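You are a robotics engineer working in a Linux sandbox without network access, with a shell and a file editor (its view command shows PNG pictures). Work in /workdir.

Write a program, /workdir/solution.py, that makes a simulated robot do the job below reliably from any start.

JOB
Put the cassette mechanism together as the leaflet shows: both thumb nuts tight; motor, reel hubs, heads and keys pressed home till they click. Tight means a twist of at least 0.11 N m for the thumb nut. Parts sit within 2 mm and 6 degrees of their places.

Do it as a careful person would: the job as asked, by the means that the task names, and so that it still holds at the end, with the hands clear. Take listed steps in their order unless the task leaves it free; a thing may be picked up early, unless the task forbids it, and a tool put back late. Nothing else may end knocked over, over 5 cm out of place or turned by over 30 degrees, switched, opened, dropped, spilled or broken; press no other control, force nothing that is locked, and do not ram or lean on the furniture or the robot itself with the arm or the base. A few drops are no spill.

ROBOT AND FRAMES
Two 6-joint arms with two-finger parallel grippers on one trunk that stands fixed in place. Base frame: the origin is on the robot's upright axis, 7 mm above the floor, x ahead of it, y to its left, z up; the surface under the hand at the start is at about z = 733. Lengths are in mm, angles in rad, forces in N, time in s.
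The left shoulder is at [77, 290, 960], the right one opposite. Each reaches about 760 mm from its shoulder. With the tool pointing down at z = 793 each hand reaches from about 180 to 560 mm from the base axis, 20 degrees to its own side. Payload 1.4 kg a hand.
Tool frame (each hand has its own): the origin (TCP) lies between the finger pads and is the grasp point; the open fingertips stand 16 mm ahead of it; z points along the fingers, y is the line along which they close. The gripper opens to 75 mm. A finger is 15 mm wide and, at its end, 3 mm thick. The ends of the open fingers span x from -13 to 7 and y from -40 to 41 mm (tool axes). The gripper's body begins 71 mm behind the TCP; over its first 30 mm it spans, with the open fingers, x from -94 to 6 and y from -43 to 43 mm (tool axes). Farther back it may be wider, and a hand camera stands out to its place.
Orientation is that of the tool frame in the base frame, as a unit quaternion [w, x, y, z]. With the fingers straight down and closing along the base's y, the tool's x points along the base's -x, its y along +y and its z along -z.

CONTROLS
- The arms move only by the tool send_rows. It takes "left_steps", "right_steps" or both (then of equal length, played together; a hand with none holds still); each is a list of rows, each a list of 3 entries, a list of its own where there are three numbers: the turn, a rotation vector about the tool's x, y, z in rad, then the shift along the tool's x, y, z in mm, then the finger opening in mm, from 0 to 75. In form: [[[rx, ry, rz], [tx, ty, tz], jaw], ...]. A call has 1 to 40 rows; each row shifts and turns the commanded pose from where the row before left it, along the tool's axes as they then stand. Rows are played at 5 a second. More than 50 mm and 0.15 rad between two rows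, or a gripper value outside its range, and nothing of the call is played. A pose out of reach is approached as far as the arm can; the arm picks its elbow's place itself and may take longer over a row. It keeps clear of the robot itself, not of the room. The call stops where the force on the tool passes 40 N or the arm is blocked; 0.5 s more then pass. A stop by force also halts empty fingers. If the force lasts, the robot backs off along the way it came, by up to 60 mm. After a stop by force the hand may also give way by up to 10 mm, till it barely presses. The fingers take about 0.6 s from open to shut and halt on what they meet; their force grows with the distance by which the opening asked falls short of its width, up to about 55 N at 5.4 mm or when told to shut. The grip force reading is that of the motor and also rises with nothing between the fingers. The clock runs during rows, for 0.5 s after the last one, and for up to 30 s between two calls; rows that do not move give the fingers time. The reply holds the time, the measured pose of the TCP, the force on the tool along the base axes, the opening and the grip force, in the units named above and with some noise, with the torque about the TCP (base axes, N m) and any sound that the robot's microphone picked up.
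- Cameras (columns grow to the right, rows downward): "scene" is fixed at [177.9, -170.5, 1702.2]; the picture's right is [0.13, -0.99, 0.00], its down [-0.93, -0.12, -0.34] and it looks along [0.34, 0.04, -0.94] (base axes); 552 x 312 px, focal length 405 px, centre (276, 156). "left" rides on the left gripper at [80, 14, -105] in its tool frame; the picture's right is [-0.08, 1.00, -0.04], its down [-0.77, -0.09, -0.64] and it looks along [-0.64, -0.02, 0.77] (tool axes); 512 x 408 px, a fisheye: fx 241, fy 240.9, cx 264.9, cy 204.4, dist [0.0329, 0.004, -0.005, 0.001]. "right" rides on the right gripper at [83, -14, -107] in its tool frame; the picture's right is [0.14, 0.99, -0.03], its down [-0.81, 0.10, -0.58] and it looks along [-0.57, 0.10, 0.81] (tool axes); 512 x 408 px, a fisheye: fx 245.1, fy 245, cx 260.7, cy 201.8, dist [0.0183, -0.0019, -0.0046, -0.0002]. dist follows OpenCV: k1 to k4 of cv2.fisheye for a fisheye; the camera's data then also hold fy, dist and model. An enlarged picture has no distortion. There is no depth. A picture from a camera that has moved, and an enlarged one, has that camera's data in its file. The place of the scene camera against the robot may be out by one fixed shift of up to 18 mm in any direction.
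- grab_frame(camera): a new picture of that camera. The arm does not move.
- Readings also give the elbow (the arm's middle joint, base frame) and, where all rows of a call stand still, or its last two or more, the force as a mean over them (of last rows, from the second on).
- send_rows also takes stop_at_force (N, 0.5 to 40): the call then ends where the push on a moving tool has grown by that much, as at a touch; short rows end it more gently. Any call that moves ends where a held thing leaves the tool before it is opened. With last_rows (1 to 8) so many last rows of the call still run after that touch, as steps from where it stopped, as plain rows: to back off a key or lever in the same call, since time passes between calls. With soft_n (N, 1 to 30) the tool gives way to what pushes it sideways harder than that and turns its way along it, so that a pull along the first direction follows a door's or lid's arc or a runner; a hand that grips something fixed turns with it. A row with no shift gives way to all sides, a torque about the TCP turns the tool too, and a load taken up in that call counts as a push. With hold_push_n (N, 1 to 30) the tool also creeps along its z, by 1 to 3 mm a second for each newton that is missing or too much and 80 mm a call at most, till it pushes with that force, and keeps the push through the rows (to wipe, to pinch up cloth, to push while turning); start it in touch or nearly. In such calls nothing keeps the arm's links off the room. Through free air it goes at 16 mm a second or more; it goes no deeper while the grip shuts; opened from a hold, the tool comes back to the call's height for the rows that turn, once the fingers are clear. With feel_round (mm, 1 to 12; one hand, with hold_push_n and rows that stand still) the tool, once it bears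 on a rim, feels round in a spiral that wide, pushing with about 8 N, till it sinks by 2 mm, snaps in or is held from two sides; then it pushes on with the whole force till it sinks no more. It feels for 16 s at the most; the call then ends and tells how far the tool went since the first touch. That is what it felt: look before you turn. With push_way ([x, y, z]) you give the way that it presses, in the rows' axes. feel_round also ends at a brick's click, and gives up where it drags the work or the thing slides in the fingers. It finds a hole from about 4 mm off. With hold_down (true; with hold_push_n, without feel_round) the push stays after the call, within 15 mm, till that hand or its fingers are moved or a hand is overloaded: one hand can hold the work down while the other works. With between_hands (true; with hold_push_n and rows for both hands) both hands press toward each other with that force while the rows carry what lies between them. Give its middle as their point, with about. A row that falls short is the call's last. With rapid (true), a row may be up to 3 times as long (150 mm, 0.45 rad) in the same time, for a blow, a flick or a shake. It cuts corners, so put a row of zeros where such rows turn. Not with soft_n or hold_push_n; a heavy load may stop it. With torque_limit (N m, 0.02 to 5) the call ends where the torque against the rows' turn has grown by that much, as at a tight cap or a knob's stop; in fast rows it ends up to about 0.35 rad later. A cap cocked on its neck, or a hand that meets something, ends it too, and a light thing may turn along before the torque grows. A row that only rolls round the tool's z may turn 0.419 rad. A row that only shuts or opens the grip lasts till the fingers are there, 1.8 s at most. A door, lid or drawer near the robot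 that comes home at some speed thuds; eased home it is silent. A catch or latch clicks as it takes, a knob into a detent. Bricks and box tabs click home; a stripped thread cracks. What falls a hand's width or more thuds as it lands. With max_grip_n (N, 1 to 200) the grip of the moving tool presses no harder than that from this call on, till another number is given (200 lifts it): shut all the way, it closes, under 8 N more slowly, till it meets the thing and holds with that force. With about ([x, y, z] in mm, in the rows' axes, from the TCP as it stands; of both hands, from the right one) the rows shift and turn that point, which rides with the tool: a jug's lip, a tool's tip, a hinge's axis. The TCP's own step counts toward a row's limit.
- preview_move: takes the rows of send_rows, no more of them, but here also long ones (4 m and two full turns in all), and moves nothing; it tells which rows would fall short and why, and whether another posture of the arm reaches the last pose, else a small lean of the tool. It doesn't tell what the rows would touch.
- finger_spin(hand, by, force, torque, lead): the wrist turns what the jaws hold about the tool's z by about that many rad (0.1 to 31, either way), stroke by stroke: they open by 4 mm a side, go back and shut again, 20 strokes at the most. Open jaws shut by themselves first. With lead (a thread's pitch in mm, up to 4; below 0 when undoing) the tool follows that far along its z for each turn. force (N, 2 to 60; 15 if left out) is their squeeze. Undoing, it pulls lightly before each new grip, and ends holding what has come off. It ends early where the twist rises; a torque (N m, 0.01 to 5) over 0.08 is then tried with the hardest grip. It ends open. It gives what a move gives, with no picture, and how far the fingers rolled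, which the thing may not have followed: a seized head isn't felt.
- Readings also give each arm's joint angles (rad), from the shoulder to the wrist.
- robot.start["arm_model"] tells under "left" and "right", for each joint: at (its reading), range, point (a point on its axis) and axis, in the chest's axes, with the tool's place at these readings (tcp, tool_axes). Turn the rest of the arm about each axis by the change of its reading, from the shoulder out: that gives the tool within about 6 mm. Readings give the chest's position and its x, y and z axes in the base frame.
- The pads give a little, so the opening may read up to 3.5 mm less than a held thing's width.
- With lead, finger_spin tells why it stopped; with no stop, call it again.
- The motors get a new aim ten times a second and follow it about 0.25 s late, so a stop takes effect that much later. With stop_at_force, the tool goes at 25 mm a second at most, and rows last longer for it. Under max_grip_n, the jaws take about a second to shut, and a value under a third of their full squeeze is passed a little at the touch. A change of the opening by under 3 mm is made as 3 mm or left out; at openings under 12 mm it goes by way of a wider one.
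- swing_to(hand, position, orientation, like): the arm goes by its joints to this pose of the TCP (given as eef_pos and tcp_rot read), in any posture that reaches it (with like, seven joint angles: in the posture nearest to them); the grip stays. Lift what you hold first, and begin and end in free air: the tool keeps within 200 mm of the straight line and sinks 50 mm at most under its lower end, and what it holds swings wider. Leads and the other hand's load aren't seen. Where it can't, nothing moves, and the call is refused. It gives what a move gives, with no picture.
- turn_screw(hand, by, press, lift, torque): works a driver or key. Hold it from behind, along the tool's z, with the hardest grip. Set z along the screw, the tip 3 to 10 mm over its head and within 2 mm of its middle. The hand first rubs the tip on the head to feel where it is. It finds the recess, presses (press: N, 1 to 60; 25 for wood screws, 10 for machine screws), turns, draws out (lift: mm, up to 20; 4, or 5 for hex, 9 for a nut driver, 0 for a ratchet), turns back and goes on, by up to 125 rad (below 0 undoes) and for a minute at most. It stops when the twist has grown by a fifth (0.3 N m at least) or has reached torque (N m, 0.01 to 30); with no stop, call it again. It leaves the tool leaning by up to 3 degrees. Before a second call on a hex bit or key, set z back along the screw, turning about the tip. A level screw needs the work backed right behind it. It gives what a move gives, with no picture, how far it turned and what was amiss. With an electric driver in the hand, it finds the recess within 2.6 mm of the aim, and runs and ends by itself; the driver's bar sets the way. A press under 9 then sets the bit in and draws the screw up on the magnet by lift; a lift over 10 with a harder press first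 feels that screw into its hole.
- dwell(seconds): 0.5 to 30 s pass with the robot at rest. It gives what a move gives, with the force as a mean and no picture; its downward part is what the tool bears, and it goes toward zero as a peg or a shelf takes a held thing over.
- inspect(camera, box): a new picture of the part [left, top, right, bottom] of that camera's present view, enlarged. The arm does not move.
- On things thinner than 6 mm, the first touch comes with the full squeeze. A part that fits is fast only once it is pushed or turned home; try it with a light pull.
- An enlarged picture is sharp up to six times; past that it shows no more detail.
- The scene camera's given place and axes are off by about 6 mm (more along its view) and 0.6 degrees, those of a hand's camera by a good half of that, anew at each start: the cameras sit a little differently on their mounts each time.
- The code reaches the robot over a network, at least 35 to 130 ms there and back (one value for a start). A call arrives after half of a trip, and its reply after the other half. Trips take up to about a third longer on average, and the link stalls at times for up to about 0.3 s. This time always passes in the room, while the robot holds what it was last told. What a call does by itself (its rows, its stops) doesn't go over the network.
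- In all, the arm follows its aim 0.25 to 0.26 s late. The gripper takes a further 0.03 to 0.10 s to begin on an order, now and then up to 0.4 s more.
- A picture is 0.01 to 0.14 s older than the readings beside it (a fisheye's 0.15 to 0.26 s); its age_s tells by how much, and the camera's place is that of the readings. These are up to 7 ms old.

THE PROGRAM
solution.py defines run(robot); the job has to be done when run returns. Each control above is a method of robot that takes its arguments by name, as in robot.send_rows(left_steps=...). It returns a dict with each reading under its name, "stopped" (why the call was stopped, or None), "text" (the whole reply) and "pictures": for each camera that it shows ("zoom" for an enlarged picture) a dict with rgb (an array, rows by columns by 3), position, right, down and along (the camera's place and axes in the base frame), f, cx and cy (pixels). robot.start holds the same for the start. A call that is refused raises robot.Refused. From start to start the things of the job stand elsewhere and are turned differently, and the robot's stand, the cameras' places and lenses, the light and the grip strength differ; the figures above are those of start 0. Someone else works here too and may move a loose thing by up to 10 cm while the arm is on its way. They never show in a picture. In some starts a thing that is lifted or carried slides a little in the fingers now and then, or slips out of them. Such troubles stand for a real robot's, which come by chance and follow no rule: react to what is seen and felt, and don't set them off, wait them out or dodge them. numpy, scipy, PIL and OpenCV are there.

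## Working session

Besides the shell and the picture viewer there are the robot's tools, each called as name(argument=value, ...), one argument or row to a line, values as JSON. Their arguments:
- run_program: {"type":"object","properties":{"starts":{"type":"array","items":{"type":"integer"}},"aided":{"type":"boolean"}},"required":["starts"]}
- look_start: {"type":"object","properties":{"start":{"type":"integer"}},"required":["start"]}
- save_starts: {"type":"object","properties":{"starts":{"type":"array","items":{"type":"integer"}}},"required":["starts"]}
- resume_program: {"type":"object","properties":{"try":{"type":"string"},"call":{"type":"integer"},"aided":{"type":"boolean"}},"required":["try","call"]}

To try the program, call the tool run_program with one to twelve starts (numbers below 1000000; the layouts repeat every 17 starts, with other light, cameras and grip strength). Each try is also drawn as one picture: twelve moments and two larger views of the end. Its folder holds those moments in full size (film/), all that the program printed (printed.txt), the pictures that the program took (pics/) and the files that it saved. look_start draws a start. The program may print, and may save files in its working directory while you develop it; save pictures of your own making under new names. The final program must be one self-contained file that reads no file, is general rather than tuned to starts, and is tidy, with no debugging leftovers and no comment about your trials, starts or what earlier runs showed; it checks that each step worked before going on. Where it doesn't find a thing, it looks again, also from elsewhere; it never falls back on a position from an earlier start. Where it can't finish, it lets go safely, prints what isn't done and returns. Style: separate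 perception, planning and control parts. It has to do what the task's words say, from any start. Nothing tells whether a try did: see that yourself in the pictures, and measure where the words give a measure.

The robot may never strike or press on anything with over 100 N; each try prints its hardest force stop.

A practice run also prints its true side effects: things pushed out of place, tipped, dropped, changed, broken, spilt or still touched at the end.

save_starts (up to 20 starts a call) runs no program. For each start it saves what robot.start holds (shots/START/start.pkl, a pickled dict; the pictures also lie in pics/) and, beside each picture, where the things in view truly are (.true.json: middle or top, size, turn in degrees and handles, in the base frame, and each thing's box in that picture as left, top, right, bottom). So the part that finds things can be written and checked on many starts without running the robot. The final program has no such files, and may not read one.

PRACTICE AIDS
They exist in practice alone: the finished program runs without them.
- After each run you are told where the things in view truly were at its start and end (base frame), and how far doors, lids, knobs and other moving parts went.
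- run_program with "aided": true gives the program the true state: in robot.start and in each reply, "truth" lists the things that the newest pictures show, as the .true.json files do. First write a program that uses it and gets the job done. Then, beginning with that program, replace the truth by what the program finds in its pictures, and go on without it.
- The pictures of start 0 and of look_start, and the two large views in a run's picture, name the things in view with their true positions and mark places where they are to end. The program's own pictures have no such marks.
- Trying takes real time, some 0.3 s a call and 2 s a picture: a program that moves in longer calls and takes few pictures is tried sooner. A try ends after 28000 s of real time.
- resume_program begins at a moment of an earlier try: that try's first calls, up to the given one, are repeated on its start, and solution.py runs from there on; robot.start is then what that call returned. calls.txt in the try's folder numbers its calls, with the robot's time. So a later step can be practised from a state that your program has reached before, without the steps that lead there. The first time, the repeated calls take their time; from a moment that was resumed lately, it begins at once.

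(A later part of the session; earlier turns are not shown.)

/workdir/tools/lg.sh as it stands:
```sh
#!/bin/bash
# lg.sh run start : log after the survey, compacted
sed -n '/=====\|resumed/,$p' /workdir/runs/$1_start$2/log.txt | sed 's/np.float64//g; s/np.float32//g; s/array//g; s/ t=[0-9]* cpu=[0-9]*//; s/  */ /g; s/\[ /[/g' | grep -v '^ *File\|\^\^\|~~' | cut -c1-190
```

```bash
cd /workdir && cat src/s60*.py | tail -n +331; cat src/s70*.py
```

```text
        taking = taking + self.grasps.costs
        totals = direct = taking + self.to_seat
        if direct.min() > taking.min() + 1.5 * REGRASP_COST:
            by_stops, stops = self._by_stops()
            totals = np.minimum(direct, taking + by_stops)
        best = np.unravel_index(totals.argmin(), totals.shape)
        if not np.isfinite(totals[best]):
            return None
        width = self.grasps.widths[best[1:]]
        gap = next((gap for gap in (EASY_GAP, 8, 6) if self.room.roomy((frame @ grasps[best])[None], width + gap)[0]), TIGHT_GAP)
        release = None if direct[best] <= totals[best] else self._setting(stops[best])[1](*best)
        return Carry(list(SIDES)[best[0]], grasps[best], width, width + gap, release, taking[best])


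def plan_setting_aside(room, hand, kind, frame, grasp, width):
    """The tool's frame where it sets a held part down on the bare board, the same way up as in frame; or None."""
    middle = apply(frame, kind.model.middle)
    foot = np.r_[middle[:2], kind.foot(frame)]
    frames = [shift(spot - foot) @ turn(degrees * DEG * EZ, middle) @ frame
              for spot in room.free_spots(9) for degrees in range(0, 360, 15)]
    tools = np.reshape([frame @ grasp for frame in frames if room.lies_free(kind, frame)], (-1, 4, 4))
    reach = np.linalg.norm(tools[:, :2, 3] - ARM_BASE[hand][:2], axis=1)
    costs = np.min([room.pose_costs(hand, shift(0, 0, rise) @ tools, width) + rise for rise in (0, 3, 6, 10)], 0)
    costs += 0.03 * np.maximum(reach - 400, 0)
    return tools[costs.argmin()] if np.isfinite(costs.min(initial=np.inf)) else None


class Pinches:
    """Rates grasps of any bearing on a kind of part."""

    POOR = 9.0

    def __init__(self, kind):
        model = kind.plain
        inside = np.random.default_rng(1).uniform(model.corners.min(0), model.corners.max(0), (16000, 3))
        inside = inside[model.contains(inside)]
        buried = np.all([model.contains(inside + 0.3 * way) for way in (EX, EY, EZ, -EX, -EY, -EZ)], 0)
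        skin = np.vstack([inside[~buried][:700], model.points[::1 + len(model.points) // 300]])
        self.skin = np.c_[skin, np.tile((1, 0), (len(skin), 1))].astype(np.float32)

    def rate(self, grasps):
        """For each grasp: how poorly the pads would hold, and the y at which each meets the part."""
        x, y, z = placed(np.linalg.inv(grasps), self.skin)
        depth = np.minimum(np.minimum(FINGER[0, 0] - z, FINGER_FRONT - x), 0.77 * (x - FINGER[0, 1]) + 0.64 * (FINGER[0, 0] - z))
        costs, faces, contacts = 5 * np.maximum(2.5 - depth.max(1), 0), [], []
        for out in (y, -y):
            shrunk, face, widened = (np.where(depth > margin, out, -30).max(1) for margin in (1.3, 0, -1.3))
            weights = np.exp(np.clip(out - face[:, None], -10, 0) / 0.3) * (depth > 0) + 1e-12
            costs += 4 * np.minimum((widened - shrunk) / 2.6, 1)
            faces.append(face)
            contacts.append([(weights * each).sum(1) / weights.sum(1) for each in (x, z)])
        askew = np.linalg.norm(np.subtract(*contacts), axis=0) / np.maximum(faces[0] + faces[1], 1)
        return costs + 8 * np.minimum(askew, 1) + 4 / np.maximum(depth.max(1), 1), faces[0], -faces[1]


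class FetchPlanner:
    """Finds a grasp that gets a part out of an awkward place, by improving on random ones."""

    # The tool's yaw, its leans sideways and forward; and the x and z in its frame of the part's middle.
    LOW, HIGH = np.array([[-np.pi, -0.6, -1.0, -14, 5], [np.pi, 0.6, 1.0, 12, 26]])
    GAP = 8.5
    draw = np.random.default_rng(1)

    def __init__(self, room, part):
        self.room, self.part, self.pinches = room, part, Pinches(part.kind)
        self.heights = np.maximum(room.easy, Room(room.bench, room.calibration).tight)  # with the part itself

    def _rate(self, hand, choices, clearance):
        """For each choice: the cost of its pinch, how far it lacks room, the tool's frame and the width held."""
        room, tools = self.room, np.tile(np.eye(4), (len(choices), 1, 1))
        tools[:, :3, :3] = Rotation.from_euler("ZXY", choices[:, :3]).as_matrix() @ TOOL_DOWN
        tools[:, :3, 3] = self.part.middle - tools[:, :3, 0] * choices[:, 3:4] - tools[:, :3, 2] * choices[:, 4:]
        pinch, one, other = self.pinches.rate(inv(self.part.frame) @ tools)
        widths = np.maximum(one - other, 0)
        tools[:, :3, 3] += tools[:, :3, 1] * (one + other)[:, None] / 2
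        joints = np.array([room.calibration.motor_joints(hand, shift(0, 0, rise) @ tools) for rise in (0, 35)])
        lacks = [clearance - room.clearance(self.heights, tools, room.FINGERS, widths + self.GAP),
                 (4 - room.clearance(room.wide, tools, room.bodies[hand])) / 2, (0.06 - joint_room(joints).min(0)) * 20,
                 (5 - plate_room(hand, joints[0], widths + self.GAP)) / 3]
        pinch += 3 * np.abs(choices[:, 1]) + room.misgivings(hand, tools)
        return pinch, np.log1p(np.maximum(lacks, 0)).sum(0), tools, widths

    def _search(self, hand, grounded, most):
        choices = self.draw.uniform(self.LOW, self.HIGH, (12000, 5))
        choices[::2, 1] = 0
        for spread in np.geomspace(0.08, 0.004, 12):
            pinch, lack, tools, widths = (np.concatenate(column) for column in zip(
                *[self._rate(hand, choices[k:k + 1000], -1 if grounded else 1.2) for k in range(0, len(choices), 1000)]))
            order = np.argsort(pinch + 6 * lack)[:80]
            choices = np.tile(choices[order], (20, 1))
            choices[80:] += spread * (self.HIGH - self.LOW) * self.draw.normal(size=choices[80:].shape)
        best = order[0]
        if pinch[best] > most or lack[best] > 0.7 or tools[best, 1, 3] * SIDES[hand] < -230:
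            return None
        return Carry(hand, inv(self.part.frame) @ shift(0, 0, grounded) @ tools[best], widths[best], widths[best] + self.GAP,
                     None, pinch[best] + 6 * lack[best] + 1.5 * grounded, grounded)

    def plan(self, most):
        """The best carry whose pinch costs no more than that, with its release left open; or None."""
        options = [self._search(hand, grounded, most) for hand in SIDES for grounded in (False, True)]
        return min(filter(None, options), key=lambda carry: carry.cost, default=None)


def plan_carry(room, part, seat, may_fetch):
    """How to take a part next on its way to a seat, or None; room is without the part.
    One that lies awkwardly is first fetched to a better place."""
    bench, proud = room.bench, 2 * ("head" in seat.kind and not part.seat)
    carry = CarryPlanner(room, part.kind, bench.frame @ shift(seat.place + proud * EZ)).plan(part.frame)
    if not part.seat and (carry is None or may_fetch and carry.cost > AWKWARD):
        fetch = FetchPlanner(room, part).plan(Pinches.POOR + 6 * (carry is None))
        release = fetch and plan_setting_aside(room, fetch.hand, part.kind, part.frame, fetch.grasp, fetch.width)
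        if release is not None:
            return fetch._replace(release=release)
    return carry


def plan_turning(room, kind, frame):
    """The hand and grasp that turn a nut on its post the farthest at a stroke: the carry that
    starts a stroke, and the stroke's angle; the carry is None if it can't be turned."""
    grasps, count, options = Grasps(kind), len(kind.twins), []
    usable = grasps.costs[0] < 3.5
    frames, width = grasps.frames[0][usable], grasps.widths[0, 0, 0]
    for hand in SIDES:
        costs = room.pose_costs(hand, (frame @ kind.twins)[:, None] @ frames, width + EASY_GAP - TIGHT_GAP)
        worst = costs
        for steps in range(1, count // 2):
            worst = np.maximum(worst, np.roll(costs, steps, 0))
            totals = worst + grasps.costs[0][usable] + 2 * count / steps
            twin, grasp = np.unravel_index(totals.argmin(), totals.shape)
            carry = Carry(hand, kind.twins[twin] @ frames[grasp], width, width + EASY_GAP, None, totals.min())
            options.append((carry, 2 * np.pi * steps / count))
    best = min(options, key=lambda option: option[0].cost)
    return best if np.isfinite(best[0].cost) else (None, 0)


# =====================================================================================
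# CONTROL: one arm
# =====================================================================================


class Setback(Exception):
    """A step didn't go as planned; it may be tried again."""


class Halted(Setback):
    """The robot ended a move early."""


class Unseen(Setback):
    """Something couldn't be made out in a picture."""


def read_tool(reply, hand):
    w, x, y, z = reply[f"{hand}_tcp_rot"]
    return pose(Rotation.from_quat([x, y, z, w]).as_matrix(), reply[f"{hand}_eef_pos"])


class Arm:
    """Drives an arm by its joints. They stick, slip and give, so moves are trimmed by how the last ones
    ended, and pushes go through their springs."""

    LAG = DEG * np.array([0.13, 0.42, 0.25, 0.15, 0.27, 0.23])  # how far friction keeps a joint behind
    TRAIL = 3.5  # and the tool, as it goes up or down
    STIFFNESS = np.array([80, 80, 80, 10, 10, 10.0])  # N m a radian

    def __init__(self, robot, hand, calibration, hear):
        self.robot, self.hand, self.calibration, self.hear = robot, hand, calibration, hear
        self.opening, self.play = 75.0, np.zeros(6)
        self._read(robot.start)
        self.command = self.joints

    def _read(self, reply):
        self.read_tool = read_tool(reply, self.hand)
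        self.joints = backward(self.hand, self.read_tool)
        self.width = reply[f"{self.hand}_gripper_width"]
        self.force = np.array(reply[f"{self.hand}_contact_force"])

    @property
    def posture(self):
        return Posture(self.joints, self.play)

    @property
    def tool(self):
        return self.calibration.tool(self.hand, self.posture)

    @property
    def aim(self):
        """Where the command would have the tool."""
        return self.calibration.tool(self.hand, Posture(self.command, 0.0))

    def joints_for(self, tool):
        return self.calibration.motor_joints(self.hand, tool)

    def _rows(self, target):
        """Rows that take the command to these joints."""
        for count in itertools.count(1):
            frames = forward(self.hand, np.linspace(self.command, target, count + 1))
            steps = np.array([step_between(a, b) for a, b in zip(frames, frames[1:])])
            if np.linalg.norm(steps[:, :3], axis=1).max() < 0.145 and np.linalg.norm(steps[:, 3:], axis=1).max() < 45:
                self.play = np.clip(self.play + (target - self.command) / (self.LAG + 0.1 * DEG), -1, 1)
                self.command = target
                return [[step[:3].tolist(), step[3:].tolist(), float(self.opening)] for step in steps]

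    def follow(self, postures, **options):
        """Command these joints one after the other."""
        rows = [row for posture in postures for row in self._rows(posture)]
        for k in range(0, len(rows), 40):
            reply = self.robot.send_rows(**{f"{self.hand}_steps": rows[k:k + 40]}, **options)
            self._read(reply)
            for sound in ("snap", "click", "pop"):
                if sound in reply["text"]:
                    self.hear(sound, apply(self.tool, (0, 0, 12)))
            if reply["stopped"] or "out of reach" in reply["text"]:
                self.command = self.joints
                raise Halted(f"the {self.hand} arm was stopped: {reply['stopped'] or 'out of reach'}")

    def go(self, postures):
        """Follow the postures and come to rest."""
        self.follow([*postures, postures[-1]])

    def turn_against(self, postures, torque):
        """Follow the postures till the twist on the tool has grown by that much (N m); tell whether it has."""
        try:
            self.follow([*postures, postures[-1]], torque_limit=torque)
        except Halted as stop:
            if "torque grew" not in str(stop):
                raise
            return True
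        return False

    def line(self, start, end, pace=3.0):
        """Commands that lead straight from one tool frame to another."""
        step = step_between(start, end)
        shares = np.linspace(0, 1, 2 + int(np.linalg.norm(step[3:]) / pace))[1:]
        return self.joints_for(np.array([nudge(start, share * step) for share in shares]))

    def above(self, tool, height):
        """The frame at a height over another, and as far out from under the robot's plate as it has to be."""
        tops = np.array([shift(out, 0, height) @ tool for out in range(0, 60, 2)])
        return tops[np.argmax(plate_room(self.hand, self.joints_for(tops), self.width) > 3)]

    def descend(self, tool, height, share=0.5, most=2.5):
        """Go up to a height over a frame, come straight down to it and trim; tell whether the tool got down.
        On the way the first joint comes from one side, which takes up its play."""
        top = self.above(tool, height + self.TRAIL)
        down = self.line(top, shift(0, 0, -self.TRAIL) @ tool)
        down[:3, 0] += DEG * np.array([0.55, 0.35, 0.15])
        self.go([*self.line(self.aim, top, 20), self.joints_for(top), *down])
        self.trim(tool, share, most)
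        return self.tool[2, 3] < tool[2, 3] + 4

    def trim(self, tool, share, most=2.5):
        """Take a share of how far the tool is off a frame to be an error of all commands.
        What goes beyond the most (mm) is put down to a touch."""
        limit = most * np.repeat((0.005, 1), 3)
        reached = nudge(tool, np.clip(step_between(tool, self.tool), -limit, limit))
        self.command = self.command + share * (self.joints_for(reached) - self.joints_for(tool))

    def sink(self, depth):
        self.go(self.line(self.aim, shift(0, 0, -depth) @ self.aim))

    def rise(self, height):
        top = self.above(self.tool, height)
        for _ in range(4):
            self.go(self.line(self.aim, shift(0, 0, self.TRAIL) @ top, 6))
            if self.tool[2, 3] > top[2, 3] - 8:
                break
            self.trim(top, 0.8, 20)

    def relax(self):
        """Stop pressing on whatever the tool touches."""
        self.go([(self.command + self.joints) / 2, self.joints])

    def pushing(self, point, force):
        """The change of command that presses on a point with a force (N)."""
        to_read = self.read_tool @ inv(self.tool)
        torques = to_read[:3, :3] @ force / 1000 @ jacobian(self.hand, self.joints, apply(to_read, point))[3:]
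        return torques * (1 / self.STIFFNESS + self.calibration.errors[self.hand][1]) + self.LAG * np.tanh(
            torques / (self.STIFFNESS * self.LAG))

    def set_fingers(self, opening):
        self.opening = min(opening, 75.0)
        self.follow([self.command] * 2)
```

```bash
cd /workdir && tools/lg.sh 049 186 | grep -n -i "roller" | head -80; cat exp/dbg.py exp/e16.py; cat tools/fake.py
```

```text
592:#883 ===== 13 pinch roller
593:#883 PLAN pinch roller [693.18 44.35 728.37] None
597:pinch roller: the pinch roller isn't where it was; trying again
598:#890 spot [693. 44. 734.] pinch roller 0.86 up [0. 0. 1.] (([-0.65, -0.69, -2.28]), 0)
599:#890 PLAN pinch roller [692.36 42.32 728.31] None
603:#896 spot [701. 45. 739.] pinch roller 0.84 up [0. 0. 1.] (([1.48, 0.56, -2.16]), 0)
604:#896 PLAN pinch roller [694.5 43.59 728.43] None
619:pinch roller: the fingers didn't get round the pinch roller; trying again
622:#920 spot [707. 45. 745.] pinch roller 0.44 up [-1. 0. 0.05] (([4.28, -6.26, -0.48]), 0)
624:#923 spot [692. 46. 740.] pinch roller 0.95 up [0.01 0.01 1. ] (([1.24, 1.31, -2.17]), 0)
625:#923 PLAN pinch roller [694.3 44.34 728.43] None
629:#929 spot [702. 44. 741.] pinch roller 0.87 up [0. 0. 1.] (([1.88, 0.54, -2.16]), 0)
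630:#929 PLAN pinch roller [694.9 43.55 728.44] None
641:pinch roller: the pinch roller isn't in the fingers as it should be; trying again
643:#947 spot [700. 44. 734.] pinch roller 0.82 up [0.01 0. 1. ] (([1.82, -1.68, -2.15]), 0)
644:#947 PLAN pinch roller [697.86 35.34 728.44] None
646:pinch roller: the pinch roller can't be reached; trying again
647:#949 spot [698. 35. 734.] pinch roller 0.83 up [0.01 0. 1. ] (([1.48, -2.06, -2.16]), 0)
648:#949 PLAN pinch roller [697.51 34.94 728.44] None
652:pinch roller: the pinch roller isn't where it was; trying again
653:#956 spot [697. 35. 734.] pinch roller 0.82 up [0. 0. 1.] (([1.57, 0.21, -2.23]), 0)
654:#956 PLAN pinch roller [697.59 37.23 728.37] None
656:pinch roller: the pinch roller can't be reached; trying again
657:#958 spot [698. 37. 734.] pinch roller 0.83 up [0. 0. 1.] (([1.37, -1.23, -2.19]), 0)
658:#958 PLAN pinch roller [697.4 35.8 728.41] None
668:pinch roller: the pinch roller isn't where it was; trying again
669:#972 spot [705. 39. 738.] pinch roller 0.83 up [0. 0. 1.] (([1.22, -0.84, -2.19]), 0)
670:#972 PLAN pinch roller [697.24 36.18 728.41] None
672:pinch roller: the pinch roller can't be reached; trying again
673:#974 spot [697. 36. 734.] pinch roller 0.83 up [0. 0. 1.] (([1.32, -0.92, -2.2 ]), 0)
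674:#974 PLAN pinch roller [697.34 36.1 728.4 ] None
678:pinch roller: the pinch roller isn't where it was; trying again
679:#983 spot [697. 36. 734.] pinch roller 0.83 up [0. 0. 1.] (([1.32, -1.51, -2.19]), 0)
import pickle, time, os, traceback, glob
np.set_printoptions(precision=2,suppress=True,linewidth=170)
LIMIT=5000; _print=print; SEATS=[]; START=int((os.getcwd().split('start')+['-1'])[1])
def print(*a,**k):
    with open('log.txt','a') as f: _print(*a,file=f)
class Spy:
    def __init__(s,robot):
        s.robot=robot; s.start=robot.start; s.Refused=robot.Refused; s.n=0; s.truth={}; s.r=robot.start; s.note(robot.start); s.verbose=False
    def note(s,r):
        for t in r.get('truth') or []:
            L=s.truth.setdefault(t['name'],[])
            L[:]=[u for u in L if np.linalg.norm(np.subtract(u['centre'],t['centre']))>6 and t['name'] in('reel gear','thumb nut','reel hub')]+[t]
        if 'truth' in r: s.fresh=r['truth']
    def __getattr__(s,name):
        def call(**k):
            if os.path.exists('/workdir/STOP') or os.path.exists('STOP') or s.r.get('time',0)>LIMIT: raise RuntimeError('stopped by me')
            s.n+=1; r=getattr(s.robot,name)(**k); s.note(r)
            if 'time' in r:
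                s.r=r
                odd=[l for l in r['text'].split('\n') if not l.startswith(('left_','left joints','right_','right joints','time','chest','head','stops so far'))]
                if odd or r['stopped']: print(f'   #{s.n} REPLY',r['stopped'],odd)
            return r
        return call
def overlay(view,items,name):
    im=view.rgb[...,::-1].copy()
    for k,(m,T) in enumerate(items):
        px=np.round(outline(view,m,T)[1]).astype(int); im[px[:,1],px[:,0]]=[(255,0,255),(255,255,0),(0,0,255)][k%3]
    os.makedirs('ov',exist_ok=True); cv2.putText(im,f'{SPY.n} {name}',(3,14),0,.5,(0,255,255),1); cv2.imwrite(f'ov/{SPY.n:04d}_{name.split()[0]}.jpg',im,[1,93])
def st(a,b): return step_between(a,b)/[DEG,DEG,DEG,1,1,1]
def say(*a): print(f"#{SPY.n} t={SPY.r.get('time',0):.0f} cpu={time.process_time():.0f}",*a,flush=True)
def state(S):
    c=S.calibration; b=S.bench
    return dict(mounts=c.given_mounts,errors=c.errors,chassis=c.chassis,scale=c.scale,leaflet=tuple(b.leaflet),frame=b.frame,
      parts=[(p.kind.name,p.frame,p.seat and tuple(p.seat),p.likeness) for p in b.parts],lens={h:k.lens for h,k in S.cameras.items()},
      arms={h:(a.command,a.play,a.opening) for h,a in S.arms.items()},at_work=S.at_work,truth=SPY.truth)
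TN={'motor':'drive motor'}
def truth_off(name,mid):
    L=SPY.truth.get(TN.get(name,name+' cap'*('key' in name)),[])
    if not L: return None
    t=min(L,key=lambda t:np.linalg.norm(mid-t['centre'])); return mid-t['centre'],t['tilt']
def keep(name,**k):
    os.makedirs('dump',exist_ok=True)
    for a,v in k.items():
        if isinstance(v,View): k[a]=dict(png=cv2.imencode('.png',v.rgb)[1],f=v.focal,cx=v.centre[0]+.5,cy=v.centre[1]+.5,frame=v.frame,width=getattr(v,'width',75),tool=getattr(v,'tool',None))
    pickle.dump(k,open(f'dump/{SPY.n:04d}_{name}.pkl','wb'))
def wrap_fn(name):
    def deco(f):
        old=globals()[name]; globals()[name]=lambda *a,**k: f(old,*a,**k)
    return deco
def wrap_m(cls,name):
    def deco(f):
        old=getattr(cls,name); setattr(cls,name,lambda *a,**k: f(old,*a,**k))
    return deco
@wrap_m(Camera,'view')
def _(old,s,*a):
    v=old(s,*a); v.width=s.arm.width; v.tool=s.arm.tool; return v
@wrap_fn('unexplained_spots')
def _(old,v,b):
    NT[0]+=1
    if NT[0]>40: raise RuntimeError('too many tiles')
    sp=old(v,b); w=copy.copy(v); w.rgb=v.rgb.copy()
    for k,p in enumerate(v.project(sp).astype(int)): cv2.circle(w.rgb,tuple(map(int,p)),14,(255,0,0),1); cv2.putText(w.rgb,str(k),(int(p[0])+12,int(p[1])-8),0,.4,(255,0,0),1)
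    overlay(w,[],'tile'); keep('tile',view=v,parts=[(p.kind.name,p.frame) for p in b.parts]); say('tile',len(sp)); return sp
@wrap_fn('recognise')
def _(old,v,b,spot,kinds,*a):
    if not kinds: return None
    p=old(v,b,spot,kinds,*a)
    if p or kinds[0].name!='deck plate':
        keep('spot',view=v,spot=spot,kinds=[k.name for k in kinds],parts=[(q.kind.name,q.frame) for q in b.parts],got=p and (p.kind.name,p.frame))
        sup=p and round(p.likeness,2)
        overlay(v,[(p.kind.model,p.frame)] if p else [],f'spot {p and p.kind.name} {sup}')
        say('  spot',spot.round(),*((p.kind.name,sup,'up',p.frame[2,:3],truth_off(p.kind.name,p.middle)) if p else ()))
    return p
def save(S,order,name='state'):
    os.makedirs('st',exist_ok=True); pickle.dump(dict(state(S),order=order,calls=SPY.n),open(f'st/{SPY.n:04d}_{name}.pkl' if name!='state' else 'state.pkl','wb'))
def load(robot):
    """resume: pick the saved state whose readings match"""
    import glob
    for f in sorted(glob.glob('/workdir/runs/*/st/*.pkl'),reverse=True):
        d=pickle.load(open(f,'rb'))
        if abs(d['time']-robot.start['time'])<.3 and all(np.abs(np.subtract(d['pos'][h],robot.start[h+'_eef_pos'])).max()<.5 for h in SIDES): break
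    else:
        f=[f for f in sorted(glob.glob(f'/workdir/runs/{FROM}_start{START}/st/*.pkl')) if pickle.load(open(f,'rb'))['time']<robot.start['time']][-1]; d=pickle.load(open(f,'rb')); d['arms']=None
    print('resumed',f); robot.start['pictures']=d['lens']; S=Station(robot); c=S.calibration
    c.given_mounts,c.errors,c.chassis,c.scale=d['mounts'],d['errors'],d['frame'],d['scale']; S.set_bench(leaflet=Fit(*d['leaflet'])); b=S.bench
    seats(d['order'],b.scale)
    for n,f,s,l in d['parts']: b.parts.append(Part(b.kinds[n],f,l)); b.parts[-1].seat=s and min((q for q in SEATS if q.kind==n),key=lambda q:np.linalg.norm(q.place-s[1])); b.parts[-1].fast=d['fast'][len(b.parts)-1] if 'fast' in d else bool(s)
    for h,a in S.arms.items(): a.command,a.play,a.opening=d['arms'][h] if d['arms'] else (a.joints,a.play,a.width)
    S.at_work=d['at_work']; SPY.n=d['calls']; SPY.truth=d['truth']
    return S,d['order']
_state=state
def state(S): 
    d=dict(_state(S),fast=[p.fast for p in S.bench.parts],time=SPY.r['time'],pos={h:SPY.r[h+'_eef_pos'] for h in SIDES})
    d['lens']={h:dict(l,rgb=np.broadcast_to(np.uint8(0),l['rgb'].shape)[...,:0]) for h,l in d['lens'].items()}; return d
for _n in ('refind_lying','refind_held'):
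    @wrap_fn(_n)
    def _(old,v,k,T,*a,_n=_n):
        r=old(v,k,T,*a); overlay(v,[(k.plain,r.frame),v.screens[0][:2]],f'{_n[7:]} {k.name} {r.support:.2f}'); keep(_n,view=v,kind=k.name,guess=T,got=r.frame)
        d=r.frame[:3,3]-T[:3,3]
        if 'lying' in _n or np.abs(st(T,r.frame)).max()>.4: say('  ',_n[7:],round(r.support,2),(d@v.tool[:3,:3]).round(1),(rotvec(r.frame@inv(T))@v.tool[:3,:3]/DEG).round())
        return r
@wrap_m(Handling,'_see_seat')
def _(old,s,close,place):
    c0=s.chassis; F=[]; f0=globals()['fit']
    def spy(*a,**k): r=f0(*a,**k); F.append((a[0],r)); return r
    globals()['fit']=spy
    try: off=old(s,close,place)
    finally:
        globals()['fit']=f0
        if F and len(F[-1][0])>1: overlay(F[-1][0][1],[(s.bench.chassis,F[-1][1].frame)],f'seat {F[-1][1].support:.2f}')
    keep('seat',view=F[-1][0][0],kind=s.part.kind.name,seat=s.chassis@place,got=s.part.frame,chassis=s.chassis,wide=F[-1][0][1]); cam=inv(s.chassis@place)@s.camera.frame; a=heading(cam[:3,3]); 
    say('   seat',round(F[-1][1].support,2),'ch',st(c0@place,s.chassis@place)[3:].round(1),'OFF',rot(-a*EZ)@off[:3,3],(rotvec(off)/DEG).round(1)); return off
@wrap_m(Arm,'descend')
def _(old,s,T,*a):
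    r=old(s,T,*a); (a[0]==15 and np.abs(s.tool-T).max()<4) or say('   desc'+'FREE'*bool(a[0]==15),(s.tool[:3,3]-T[:3,3]).round(1),'Fz',s.force[2]); return r
@wrap_m(Arm,'sink')
def _(old,s,*a):
    T=s.tool; old(s,*a); say('   sink',(s.tool[:3,3]-T[:3,3]).round(1),'F',s.force)
@wrap_m(Handling,'wiggle')
def _(old,s,*a):
    T=s.arm.tool; old(s,*a); say('   wiggle',a[0],(s.arm.tool[:3,3]-T[:3,3]).round(1),'F',s.arm.force)
@wrap_m(Arm,'set_fingers')
def _(old,s,o,**k):
    T=s.tool; old(s,o,**k); say('   fingers',round(o,1),'->',s.width,(s.tool[:3,3]-T[:3,3]).round(1))
@wrap_m(Arm,'pushing')
def _(old,s,p,f,*a):
    if -f[2]%4==2 and -f[2]>10: say('   push',-f[2],'tool',s.tool[:3,3],'F',s.force)
    return old(s,p,f,*a)
@wrap_m(CarryPlanner,'plan')
def _(old,s,T,*a):
    r=old(s,T,*a); say('PLAN',s.kind.name,T[:3,3],r and (r.hand,round(r.width,1),round(r.opening,1),'cost',round(r.cost,1),'tilt',round(np.arccos(-(T@r.grasp)[2,2])/DEG*(1 if (T@r.grasp)[2,0]<0 else -1)),None if r.release is None else (r.release[:3,3].round(),round(np.arccos(-r.release[2,2])/DEG)))); return r
@wrap_m(Handling,'check')
def _(old,s):
    r=old(s); say('   CHECK proud',r and round(r,2),'fast',s.part.fast,'truth',[t['centre'] for t in getattr(SPY,'fresh',[]) if t['name'].startswith(TN.get(s.part.kind.name,s.part.kind.name))]); return r
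@wrap_m(Arm,'turn_against')
def _(old,s,*a):
    T=s.tool; r=old(s,*a); say('   turn',r,round(-rotvec(s.tool@inv(T))[2]/DEG),'F',s.force,'Mz',SPY.r[s.hand+'_wrist_torque'][2],'z',round(s.tool[2,3],1)); return r
@wrap_m(FetchPlanner,'plan')
def _(old,s,*a):
    r=old(s,*a); say('FETCH',r and (r.hand,round(r.width,1),round(r.cost,1),r.grounded,Rotation.from_matrix((s.part.frame@r.grasp)[:3,:3]@TOOL_DOWN).as_euler('ZXY',True).round())); return r
@wrap_m(Station,'check')
def _(old,s,p):
    r=old(s,p); say('   FARCHECK',r); return r
@wrap_m(Handling,'lift')
def _(old,s):
    say('   nearness 0 grip',SPY.r[s.arm.hand+'_finger_force']); old(s)
@wrap_m(Step,'complete')
def _(old,s):
    k=[q is s.seat for q in SEATS].index(True)
    if not glob.glob('st/*'): save(s.station,ORDER); save(s.station,ORDER,'survey')
    say('=====',k,s.seat.kind); old(s); save(s.station,ORDER,f'seat{k}')
@wrap_m(Step,'_plan')
def _(old,s,p):
    save(s.station,ORDER,'plan'); return old(s,p)
ORDER=[]
@wrap_fn('seats')
def _(old,order,scale):
    ORDER[:]=order; SEATS[:]=old(order,scale); say('order',order,scale); return list(SEATS)
def begin(robot):
    global SPY
    SPY=Spy(robot)
    if robot.start['time']>1: return load(SPY)
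    S=Station(SPY); S.get_bearings(); c=S.calibration; say(c.chassis[:3,3],c.scale)
    order=S.read_leaflet(); say(order); SEATS[:]=seats(order,S.bench.scale); names=[s.kind for s in SEATS]
    S.search(names,16); say('surveyed; missing',S.missing(names))
    for h in list(S.at_work): S.step_aside(h)
    save(S,order); save(S,order,'survey'); return S,order
@wrap_fn('find_leaflet')
def _(old,vs,b):
    r=old(vs,b); say('leaflet',round(r.support,2),round(r.count),round(r.scale,3),st(b.frame,r.frame)); keep('leaf',view=vs[-1],frame=b.frame,scale=b.scale)
    overlay(vs[-1],[(Model(leaflet_solids(),3).scaled(r.scale),r.frame)],'leaf'); return r
MAXFAIL=12; NF=[0]; NT=[0]
@wrap_m(Step,'_recover')
def _(old,s,*a):
    NF[0]+=1
    if NF[0]>MAXFAIL or s.mishaps>=7 or s.searches>2: raise RuntimeError('too many setbacks')
    old(s,*a)
@wrap_m(Step,'_carry')
def _(old,s,p):
    s.carries=getattr(s,'carries',0)+1
    if s.carries>11: raise RuntimeError('too many carries')
    old(s,p)
_run=run
def run(robot):
    global SPY
    try:
        if robot.start['time']<1:
            SPY=Spy(robot); _run(SPY)
        else:
            S,order=begin(robot)
            try:
                for s in SEATS:
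                    if not any(p.seat is s and (p.fast or p.kind.hold=='loose') for p in S.bench.parts): Step(S,s).complete()
            except Setback as e: print('Stopped',e)
            S.withdraw()
    except Exception: say(traceback.format_exc())
    say('END'); _print(*[l.strip()[:150] for l in open('log.txt') if 'trying again' in l or 'Stopped' in l or 'Error' in l or 'END' in l][-8:],sep='\n')
@wrap_m(Step,'_recover')
def _(old,s,e):
    if not isinstance(e,Setback): say('ODD Error',traceback.format_exc())
    old(s,e)
exec(open('/workdir/tools/load.py').read())
def restore(path):
    d=pickle.load(open(path,'rb')); c=Calibration(d['mounts']); c.errors=d['errors']; c.chassis=d['chassis']; c.scale=d['scale']
    b=Bench(d['frame'],d['scale'],Fit(*d['leaflet']))
    for n,f,s,*l in d['parts']: b.parts.append(Part(b.kinds[n],f,*(l or [1]))); b.parts[-1].seat=s and Seat(*s[:4])
    return c,b,d
def mkview(d):
    v=View(dict(rgb=cv2.imdecode(d['png'],1),f=d['f'],cx=d['cx'],cy=d['cy']),d['frame']); v.tool=d['tool']; v.width=d['width']
    v.screens=[(finger_model(d['width']),d['tool'],.8),(palm_model(d['width']),d['tool'],0)]; return v
def tname(n): return {'motor':'drive motor'}.get(n,n+' cap'*('key' in n))
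def istrue(truth,name,frame,mid):
    for t in truth.get(tname(name),[]):
        if np.linalg.norm(mid-t['centre'])<13 and abs(np.arccos(np.clip(frame[2,2],-1,1))/DEG-t['tilt'])<15: return mid-t['centre']
def ground(b):
    for p in b.parts:
        if not p.seat:
            h=min(p.kind.foot(p.frame)-b.floors(p.middle,p.kind.model.radius),key=abs)
            p.frame=shift(0,0,-h)@p.frame
_restore=restore
def restore(path):
    c,b,d=_restore(path); ground(b); return c,b,d
```

```bash
cd /workdir && cat src/s45*.py src/s55*.py
```

```text
# =====================================================================================
# PERCEPTION: where the hands truly are
# =====================================================================================

# What the motors tell of an arm: its joints, and the side (-1..1) of its play that each lies on.
Posture = namedtuple("Posture", "joints play")
Sighting = namedtuple("Sighting", "hand posture seen")  # seen: the chassis, at unit scale, from the camera


def gravity_torques(hand, joints):
    """Rough torques (N m) of the arm's own weight on its joints."""
    frames = link_frames(hand, joints)
    pivots = [ARM_BASE[hand]] + [frame[..., :3, 3] for frame in frames[:5]]
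    middles = [(a + b) / 2 for a, b in zip(pivots, pivots[1:])] + [(frames[5] @ (-40, 0, -105, 1))[..., :3]]
    weights = 0.00981 * np.array([0, 1.5, 1.0, 0.45, 0.4, 0.7])
    torques = []
    for k, axis in enumerate(JOINT_AXES):
        lever = sum(w * (middle - pivots[k]) for w, middle in zip(weights[k:], middles[k:]))
        torques.append(lever[..., 0] * frames[k][..., 1, axis] - lever[..., 1] * frames[k][..., 0, axis])
    return np.stack(torques, -1)


def base_alignment():
    """The step of an arm's base that best makes up for joint offsets and sag over the workspace."""
    by_base, by_joints = [], []
    for place in itertools.product((210, 370), (-130, 130), (-160, -40)):
        tool = pose(TOOL_DOWN, ARM_BASE["left"] + place)
        joints = backward("left", tool)
        moves = jacobian("left", joints, tool[:3, 3])[3:]
        by_base.append(np.c_[np.cross(np.eye(3), place).T, np.eye(3)])
        by_joints.append(np.c_[moves, moves * gravity_torques("left", joints)])
    return -np.linalg.pinv(np.vstack(by_base)) @ np.vstack(by_joints)


class Calibration:
    """The arms' errors, the cameras' seats, and the chassis' place and scale, from sightings of it."""

    # Rows: joint offsets, sag for each N m, play (degrees); steps of the camera and the base (degrees, mm).
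    UNITS = np.array([[DEG] * 6] * 3 + [[DEG] * 3 + [1] * 3] * 2)
    USUAL = UNITS * [[0] * 6, [0, 0.06, 0.04, 0.5, 1.1, 0], [-0.12, -0.03, 0, -0.01, -0.03, -0.05], [0] * 6, [0] * 6]
    SPREAD = UNITS * [[1, 0.7, 0.7, 2.5, 2.5, 3.5], [1e-3, 0.05, 0.08, 0.4, 0.4, 0.1],
                      [0.04, 0.02, 0.02, 0.02, 0.02, 0.02], [0.25] * 3 + [4] * 3, [0.4] * 3 + [2.5] * 3]

    def __init__(self, mounts):
        self.given_mounts = mounts
        self.errors = {hand: self.USUAL.copy() for hand in SIDES}
        self.alignment = base_alignment()
        self.chassis, self.scale = np.eye(4), 0.96
        self.sightings = []
        self.finger_fits = []  # (hand, the tool from the camera, root of the information)

    def mount(self, hand):
        """The camera's frame in the tool's."""
        return nudge(self.given_mounts[hand], self.errors[hand][3])

    def _base(self, hand):
        step = self.alignment @ self.errors[hand][:2].ravel() + self.errors[hand][4]
        return shift(step[3:]) @ turn(step[:3], ARM_BASE[hand])

    def _true_joints(self, hand, posture):
        offsets, sag, play = self.errors[hand][:3]
        return posture.joints + offsets + sag * gravity_torques(hand, posture.joints) + play * posture.play

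    def tool(self, hand, posture):
        return self._base(hand) @ forward(hand, self._true_joints(hand, posture))

    def motor_joints(self, hand, tools, play=0.0):
        """What the motors read when the tool truly is at these frames."""
        wanted = joints = backward(hand, inv(self._base(hand)) @ tools)
        for _ in range(2):
            joints = joints + wanted - self._true_joints(hand, Posture(joints, play))
        return joints

    def add(self, hand, posture, seen):
        self.sightings.append(Sighting(hand, posture, pose(seen[:3, :3], seen[:3, 3] / self.scale)))

    def solve(self):
        stacks = {}
        for hand in SIDES:
            own = [s for s in self.sightings if s.hand == hand]
            if own:
                stacks[hand] = (Posture(*np.swapaxes([s.posture for s in own], 0, 1)), np.array([s.seen for s in own]))

        def misfit(x):
            self.chassis, self.scale = pose(rot(x[3] * DEG * EZ), x[:3]), x[4] / 100
            self.errors = dict(zip(SIDES, self.USUAL + self.SPREAD * x[5:].reshape(2, 5, 6)))
            terms = [x[5:], [(self.scale - 0.96) / 0.05], 1e-3 * (x - start)[:4]]
            for hand, (postures, seen) in stacks.items():
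                seen = seen.copy()
                seen[:, :3, 3] *= self.scale
                off = shift(-CHASSIS_MIDDLE) @ inv(self.chassis) @ self.tool(hand, postures) @ self.mount(hand)
                off = off @ seen @ shift(CHASSIS_MIDDLE)
                doubt = 0.3 + np.linalg.norm(seen[:, :3, 3], axis=1, keepdims=True) / 1000
                scaled = np.c_[rotvec(off) / 0.007 / doubt, off[:, :3, 3] / doubt].ravel()
                terms.append(scaled / (1 + (scaled / 3) ** 2) ** 0.3)
            for hand, seen, root in self.finger_fits:
                terms.append(root @ step_between(seen, inv(self.mount(hand))))
            return np.concatenate(terms)

        start = np.r_[self.chassis[:3, 3], heading(self.chassis[:3, 0]) / DEG, self.scale * 100,
                      np.ravel([(self.errors[hand] - self.USUAL) / self.SPREAD for hand in SIDES])]
        misfit(least_squares(misfit, start, method="lm", ftol=1e-4, x_scale=1.0).x)


# =====================================================================================
# PERCEPTION: finding the parts
# =====================================================================================


def fit_part(views, kind, frame, prior, anchor=None, off=1.2):
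    """Fit a part from a frame that is about off mm wrong: first its plain shape, then its teeth."""
    anchor = frame if anchor is None else anchor
    reach = max(4, off * max(view.pixels_per_mm(frame[:3, 3]) for view in views))
    frame = fit(views, kind.plain, frame, prior, np.geomspace(reach, 3.5, 4), anchor, 350).frame
    if kind.plain is not kind.model:
        phases = [turn(2 * np.pi * k / 4 / kind.repeats * EZ) for k in range(4)]
        frame = max((fit(views, kind.model, frame @ phase, prior, (reach / 2 + 1, 3), anchor @ phase, 350)
                     for phase in phases), key=lambda result: result.support).frame
    if kind.large:  # the plate's upper and lower edges are easily mistaken for each other
        frame = max((fit(views, kind.model, views[0].farther(frame, depth), prior, (4, 3, 2), anchor, 350)
                     for depth in (-3, -1.5, 0, 1.5, 3)), key=lambda result: result.support).frame
    if kind.round:
        anchor = anchor @ turn(step_between(anchor, frame)[2] * EZ)
    return fit(views, kind.model, frame, prior, (3, 2, 2), anchor)


def untwisted(kind, result, frame):
    """The fit of a round part, turned about its axis to head like an earlier frame."""
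    if kind.round:
        result = result._replace(frame=pose(rot(swing(frame[:3, 2], result.frame[:3, 2])) @ frame[:3, :3], result.frame[:3, 3]))
    return result


def refind_lying(view, kind, frame):
    """Fit a part that should lie about as it was seen before."""
    edges = EdgeMap(view, apply(frame, kind.model.middle), max(0.6, kind.model.radius / 50))
    prior = stiffness((0.04, 0.04, 0.2), (6, 6, 3), frame)
    guesses = [shift(0, 0, rise) @ frame for rise in (-8, -4, 0, 4)]
    result = max((fit_part([view], kind, guess, prior, frame) for _, guess in edges.best(kind.plain, guesses, 22, 2)),
                 key=lambda each: each.support)
    if 0.3 < result.support < 0.55:  # if it is the arm that errs, what hides the part is out by as much
        view, error = copy.copy(view), shift((result.frame - frame)[:3, 3])
        view.screens = view.screens[:2] + [(model, error @ place, margin) for model, place, margin in view.screens[2:]]
        result = max(result, fit_part([view], kind, error @ frame, prior, frame), key=lambda each: each.support + 0.1 * (each is result))
    return untwisted(kind, result, frame)


def refind_held(view, kind, frame, tool):
    """Fit a part in the fingers. It is taken to have slid or turned far between the pads only if that fits much better.
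    A fiddly part shows too little for slight turns to be seen, so it is taken to lie flush with the pads."""
    closing, across, about = tool[:3, 1] @ frame[:3, :3], 0.05, 0.1
    if kind.fiddly and np.abs(closing).max() > 0.98:
        frame, across, about = frame @ turn(swing(closing.round(), closing), kind.model.middle), 1e-4, 0.002
    result = fit_part([view], kind, frame, stiffness((across, about, across), (2, 0.7, 2), inv(tool) @ frame))
    if result.support < 0.7:
        prior = stiffness((across, 0.1, across), (2, 0.7, 2), inv(tool) @ frame)
        edges = EdgeMap(view, apply(frame, kind.model.middle), max(0.6, kind.model.radius / 50), level=False)
        guesses = [view.farther(turn(degrees * DEG * tool[:3, 1], apply(tool, (0, 0, 12))) @ frame, depth)
                   for degrees in range(-24, 25, 6) for depth in (-5, 0, 5)]
        others = [fit_part([view], kind, guess, prior, frame) for _, guess in edges.best(kind.plain, guesses, 16, 3)]
        result = max([result] + others, key=lambda each: each.support + 0.12 * (each is result))
    return untwisted(kind, result, frame)


def aside(kind, off):
    """How far the holes or pegs of a part, whose frame is so far off its place, are beside what they go with."""
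    span = 55 if kind.large else 0 if kind.round else 4
    ends = np.array([span * EX, -span * EX])
    return np.linalg.norm((apply(off, ends) - ends)[:, :2], axis=1).max()


def standing(view, kind, frame, place, leeway):
    """How far a part seen in a frame stands proud of its place; None if it is aside by over the leeway, or askew."""
    off, sight = inv(place) @ frame, apply(inv(place), view.eye)
    if aside(kind, off) > leeway or angle_between(off[:3, 2], EZ) > 10 * DEG:
        return None
    return off[2, 3] - sight[2] * (off[:2, 3] @ sight[:2]) / (sight[:2] @ sight[:2] + 0.1 * sight[2] ** 2)


# What the parts' colours may look like: least and most of log(red / green), log(blue / green), log(brightness).
COLOURS = {"white": ((-0.2, -0.4, 4.5), (0.25, 0.2, 6)), "steel": ((-0.25, -0.5, 3.8), (0.25, 0.2, 6)),
           "black": ((-0.3, -0.6, 2), (0.3, 0.2, 4.6)), "yellow": ((-0.05, -4, 3.8), (0.5, -0.5, 6)),
           "brass": ((-0.1, -4, 3.3), (0.55, -0.3, 6)), "blue": ((-3, 0.1, 3), (0, 1.5, 6)),
           "red": ((0.45, -2, 3), (4, 0.4, 6)), "green": ((-3, -1.5, 3), (-0.25, 0, 6)),
           "maroon": ((0.22, -1.5, 3), (1.3, 0.1, 5.1)), "can": ((-0.2, -3, 3.8), (1.3, 0.1, 6)),
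           "orange": ((0.25, -4, 3.8), (1.4, -0.3, 6))}
LEEWAY = {"motor": 0.15, "reel hub": 0.1}  # for what mirrors, or has faint edges


def hues(pixels):
    red, green, blue = np.log(pixels + 10.0).T
    return np.stack([red - green, blue - green, (red + green + blue) / 3], -1)


def colour_misfit(view, kind, frame):
    """How far the colour seen where the part would be lies outside what it may be."""
    pixels = view.rgb[view.covered([(kind.plain, frame)]) > view.covered(view.screens[:1])][::3]
    if len(pixels) < 8:
        return 1.0
    if kind.colour == "steel":  # its darker faces mirror the board
        pixels = pixels[pixels[:, 0] >= np.median(pixels[:, 0])]
    seen = hues(np.median(pixels, 0))
    return np.linalg.norm(seen - np.clip(seen, *COLOURS[kind.colour]))


def colour_near(view, kind, spot):
    """Whether the kind's colour, or that of the large plate's label, shows at all around a spot."""
    around = np.stack(np.meshgrid(*[np.arange(-16, 17.0)] * 2), -1) * view.pixels_per_mm(spot) + view.project(spot)
    seen = hues(cv2.remap(view.rgb, around.astype(np.float32), None, cv2.INTER_LINEAR).reshape(-1, 3))
    return (np.abs(seen - np.clip(seen, *COLOURS["orange" if kind.large else kind.colour])).max(1) < 0.05).sum() > 15


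def fixture_mask(view, bench, width):
    """The edges of the board, the chassis and the parts on it in a view."""
    things = bench.things()[:2] + [(part.kind.plain, part.frame) for part in bench.parts if part.seat]
    return grown(view.dotted(np.vstack([outline(view, model, frame)[1] for model, frame in things])), width)


def unexplained_spots(view, bench):
    """Points where the picture shows something compact that isn't known for sure yet, the plainest first."""
    across, down, noise = view.slopes(0.9)
    xx, xy, yy = (across * across).sum(2), (across * down).sum(2), (down * down).sum(2)
    known = [(part.kind.plain, part.frame) for part in bench.parts if part.sure and not (part.seat and part.kind.broad)]
    known += [(Model(leaflet_solids()[:1], 99).scaled(bench.leaflet.scale), bench.leaflet.frame),
              (Model(bench.board.solids[2:], 99).scaled(bench.scale), bench.frame), *view.screens]
    ignored = view.covered(known) | fixture_mask(view, bench, 0) | (view.rgb.max(2) < 8)
    weight = (1 - grown(ignored, 4)) / (xx + yy + 60 * noise ** 2)
    xx, xy, yy = (cv2.GaussianBlur(term * weight, (0, 0), 8) for term in (xx, xy, yy))
    roundness = (xx + yy) / 2 - np.hypot((xx - yy) / 2, xy)
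    peaks = np.argwhere((roundness > 0.05) & (roundness == cv2.dilate(roundness, np.ones((21, 21), np.uint8))))
    peaks = peaks[np.argsort(-roundness[tuple(peaks.T)])]
    return view.on_level(peaks[:, ::-1], bench.board_top + 3)


def guesses_at(bench, kind, eye, spot, manner):
    """Frames in which a part may lie on the line of sight to a spot: the "usual" ways, the "other" ways
    that it can rest or lean on an edge, or "any" way."""
    usual = len(kind.stands) if "head" in kind.name else 1
    floors = bench.floors(spot, kind.model.radius + 8)
    slope = unit([bench.beyond_board(spot + axis) - bench.beyond_board(spot) for axis in np.eye(3)])
    lies = [(down, floor, 0) for down in (kind.rests[:usual] if manner == "usual" else kind.rests[usual:]) for floor in floors]
    if manner == "other" and len(floors) > 1:
        lies += [(down, floors[0], degrees) for down in kind.rests[:usual]
                 for degrees in np.array([13, 26, 39]) * min(1, 22 / kind.model.radius)]
    if manner == "any":
        angles = np.linspace(0, np.pi, 13) if kind.round else np.arccos(np.linspace(1, 0.85 if kind.large else -1, 70))
        lies = [(rot(2.4 * k * EZ) @ rot(angle * EX) @ -EZ, floors[-1] + 16 * bench.on_chassis(spot), 0)
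                for k, angle in enumerate(angles)]
    frames = []
    for down, floor, degrees in lies:
        lean, rest = turn(degrees * DEG * np.cross(EZ, slope)), kind.resting(down, 0, np.zeros(3))
        for yaw in [0] if kind.round and abs(down[2]) > 0.99 else np.arange(0, 360, 5 if kind.large else 15):
            frame = lean @ turn(yaw * DEG * EZ) @ rest
            middle = apply(frame, kind.model.middle)
            height = floor + middle[2] - kind.foot(frame)
            frames.append(shift(eye + (spot - eye) * (height - eye[2]) / (spot[2] - eye[2]) - middle) @ frame)
    return frames


def likeness(view, fixtures, kind, frame):
    """How well a part there accounts for a view (0..1): it is in sight, it has the right colour, its
    edges are in the picture, and the picture has no others there. Edges on the fixtures' mask count less."""
    chosen, pixels, normals, lengths = outline(view, kind.model, frame)
    grain = view.pixels_per_mm(frame[:3, 3])
    region = grown(view.covered([(kind.plain, frame)]), 2 + 3 * grain) > grown(view.covered(view.screens[:1]), 3)
    if len(chosen) < 20 or not region.any():
        return 0.0
    in_sight = len(chosen) / len(kind.model.visible_edges(apply(inv(frame), view.eye)))
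    offsets, belief = nearest_edges(view, pixels, normals, 2)
    lengths *= 1 - 0.7 * fixtures[tuple(pixels.round().astype(int).T[::-1])]
    found = lengths * belief * np.exp(-0.5 * (offsets / 1.2) ** 2) / lengths.sum()
    support = min(found.sum(), 4 * np.linalg.eigvalsh((normals.T * found) @ normals)[0])

    across, down = (slope[region] for slope in view.slopes(0.9)[:2])
    power = (across ** 2 + down ** 2).sum(1)
    strong = power > 0.04 * np.percentile(power, 98)
    distance, nearest = cKDTree(pixels).query(np.argwhere(region)[strong, ::-1], 3)
    square = ((across[strong, None] * normals[nearest, :1] + down[strong, None] * normals[nearest, 1:]) ** 2).sum(2)
    matched = np.clip((3.2 + 0.15 * grain - distance) / 1.5, 0, 1) * np.clip((square / power[strong, None] - 0.5) / 0.3, 0, 1)
    accounted = np.average(matched.max(1), weights=(power * (1 - 0.85 * fixtures[region]))[strong])
    return support * accounted * min(1, in_sight / 0.8) - colour_misfit(view, kind, frame) + LEEWAY.get(kind.name, 0)


def recognise(view, bench, spot, kinds, lost=None):
    """The part of one of these kinds that the view most likely shows at a spot, or None.
    lost: a kind of which one may have tumbled there."""
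    view = view.among(bench.things(sure=True), spot, 45)
    fixtures = fixture_mask(view, bench, 2 + 2 * view.pixels_per_mm(spot))
    kinds = [kind for kind in kinds if colour_near(view, kind, spot)]
    maps, best = {}, Part(None, None, 0.42)
    for manner, tilt, rise in (("usual", 0.03, 2), ("other", 0.15, 2), ("any", 0.3, 8)):
        guesses = []
        for kind in kinds if manner != "any" else [lost] * (lost in kinds):
            cell = 2.2 if kind.large else 1.0
            edges = maps[cell] = maps.get(cell) or EdgeMap(view, spot, cell)
            span = int((min(0.9 * kind.model.radius, 24) + 5) / cell)
            guesses += [(score - colour_misfit(view, kind, frame), kind, frame)
                        for score, frame in edges.best(kind.plain, guesses_at(bench, kind, view.eye, spot, manner), span, 2 + rise)]
        for _, kind, frame in sorted(guesses, key=lambda guess: -guess[0])[:5 + rise]:
            frame = fit_part([view], kind, frame, stiffness((tilt, tilt, 0.2), (6, 6, rise), frame), off=2.5 * cell).frame
            part = Part(kind, frame, likeness(view, fixtures, kind, frame) - 0.08 * (frame[2, 2] < -0.7) - 0.04 * (manner == "any"))
            best = max(best, part, key=lambda part: part.likeness)
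        if best.likeness > 0.7:
            break
    if best.kind:
        best.frame = view.farther(best.frame, bench.floating(best.kind, best.frame, view.eye))
    return best if best.kind else None
```

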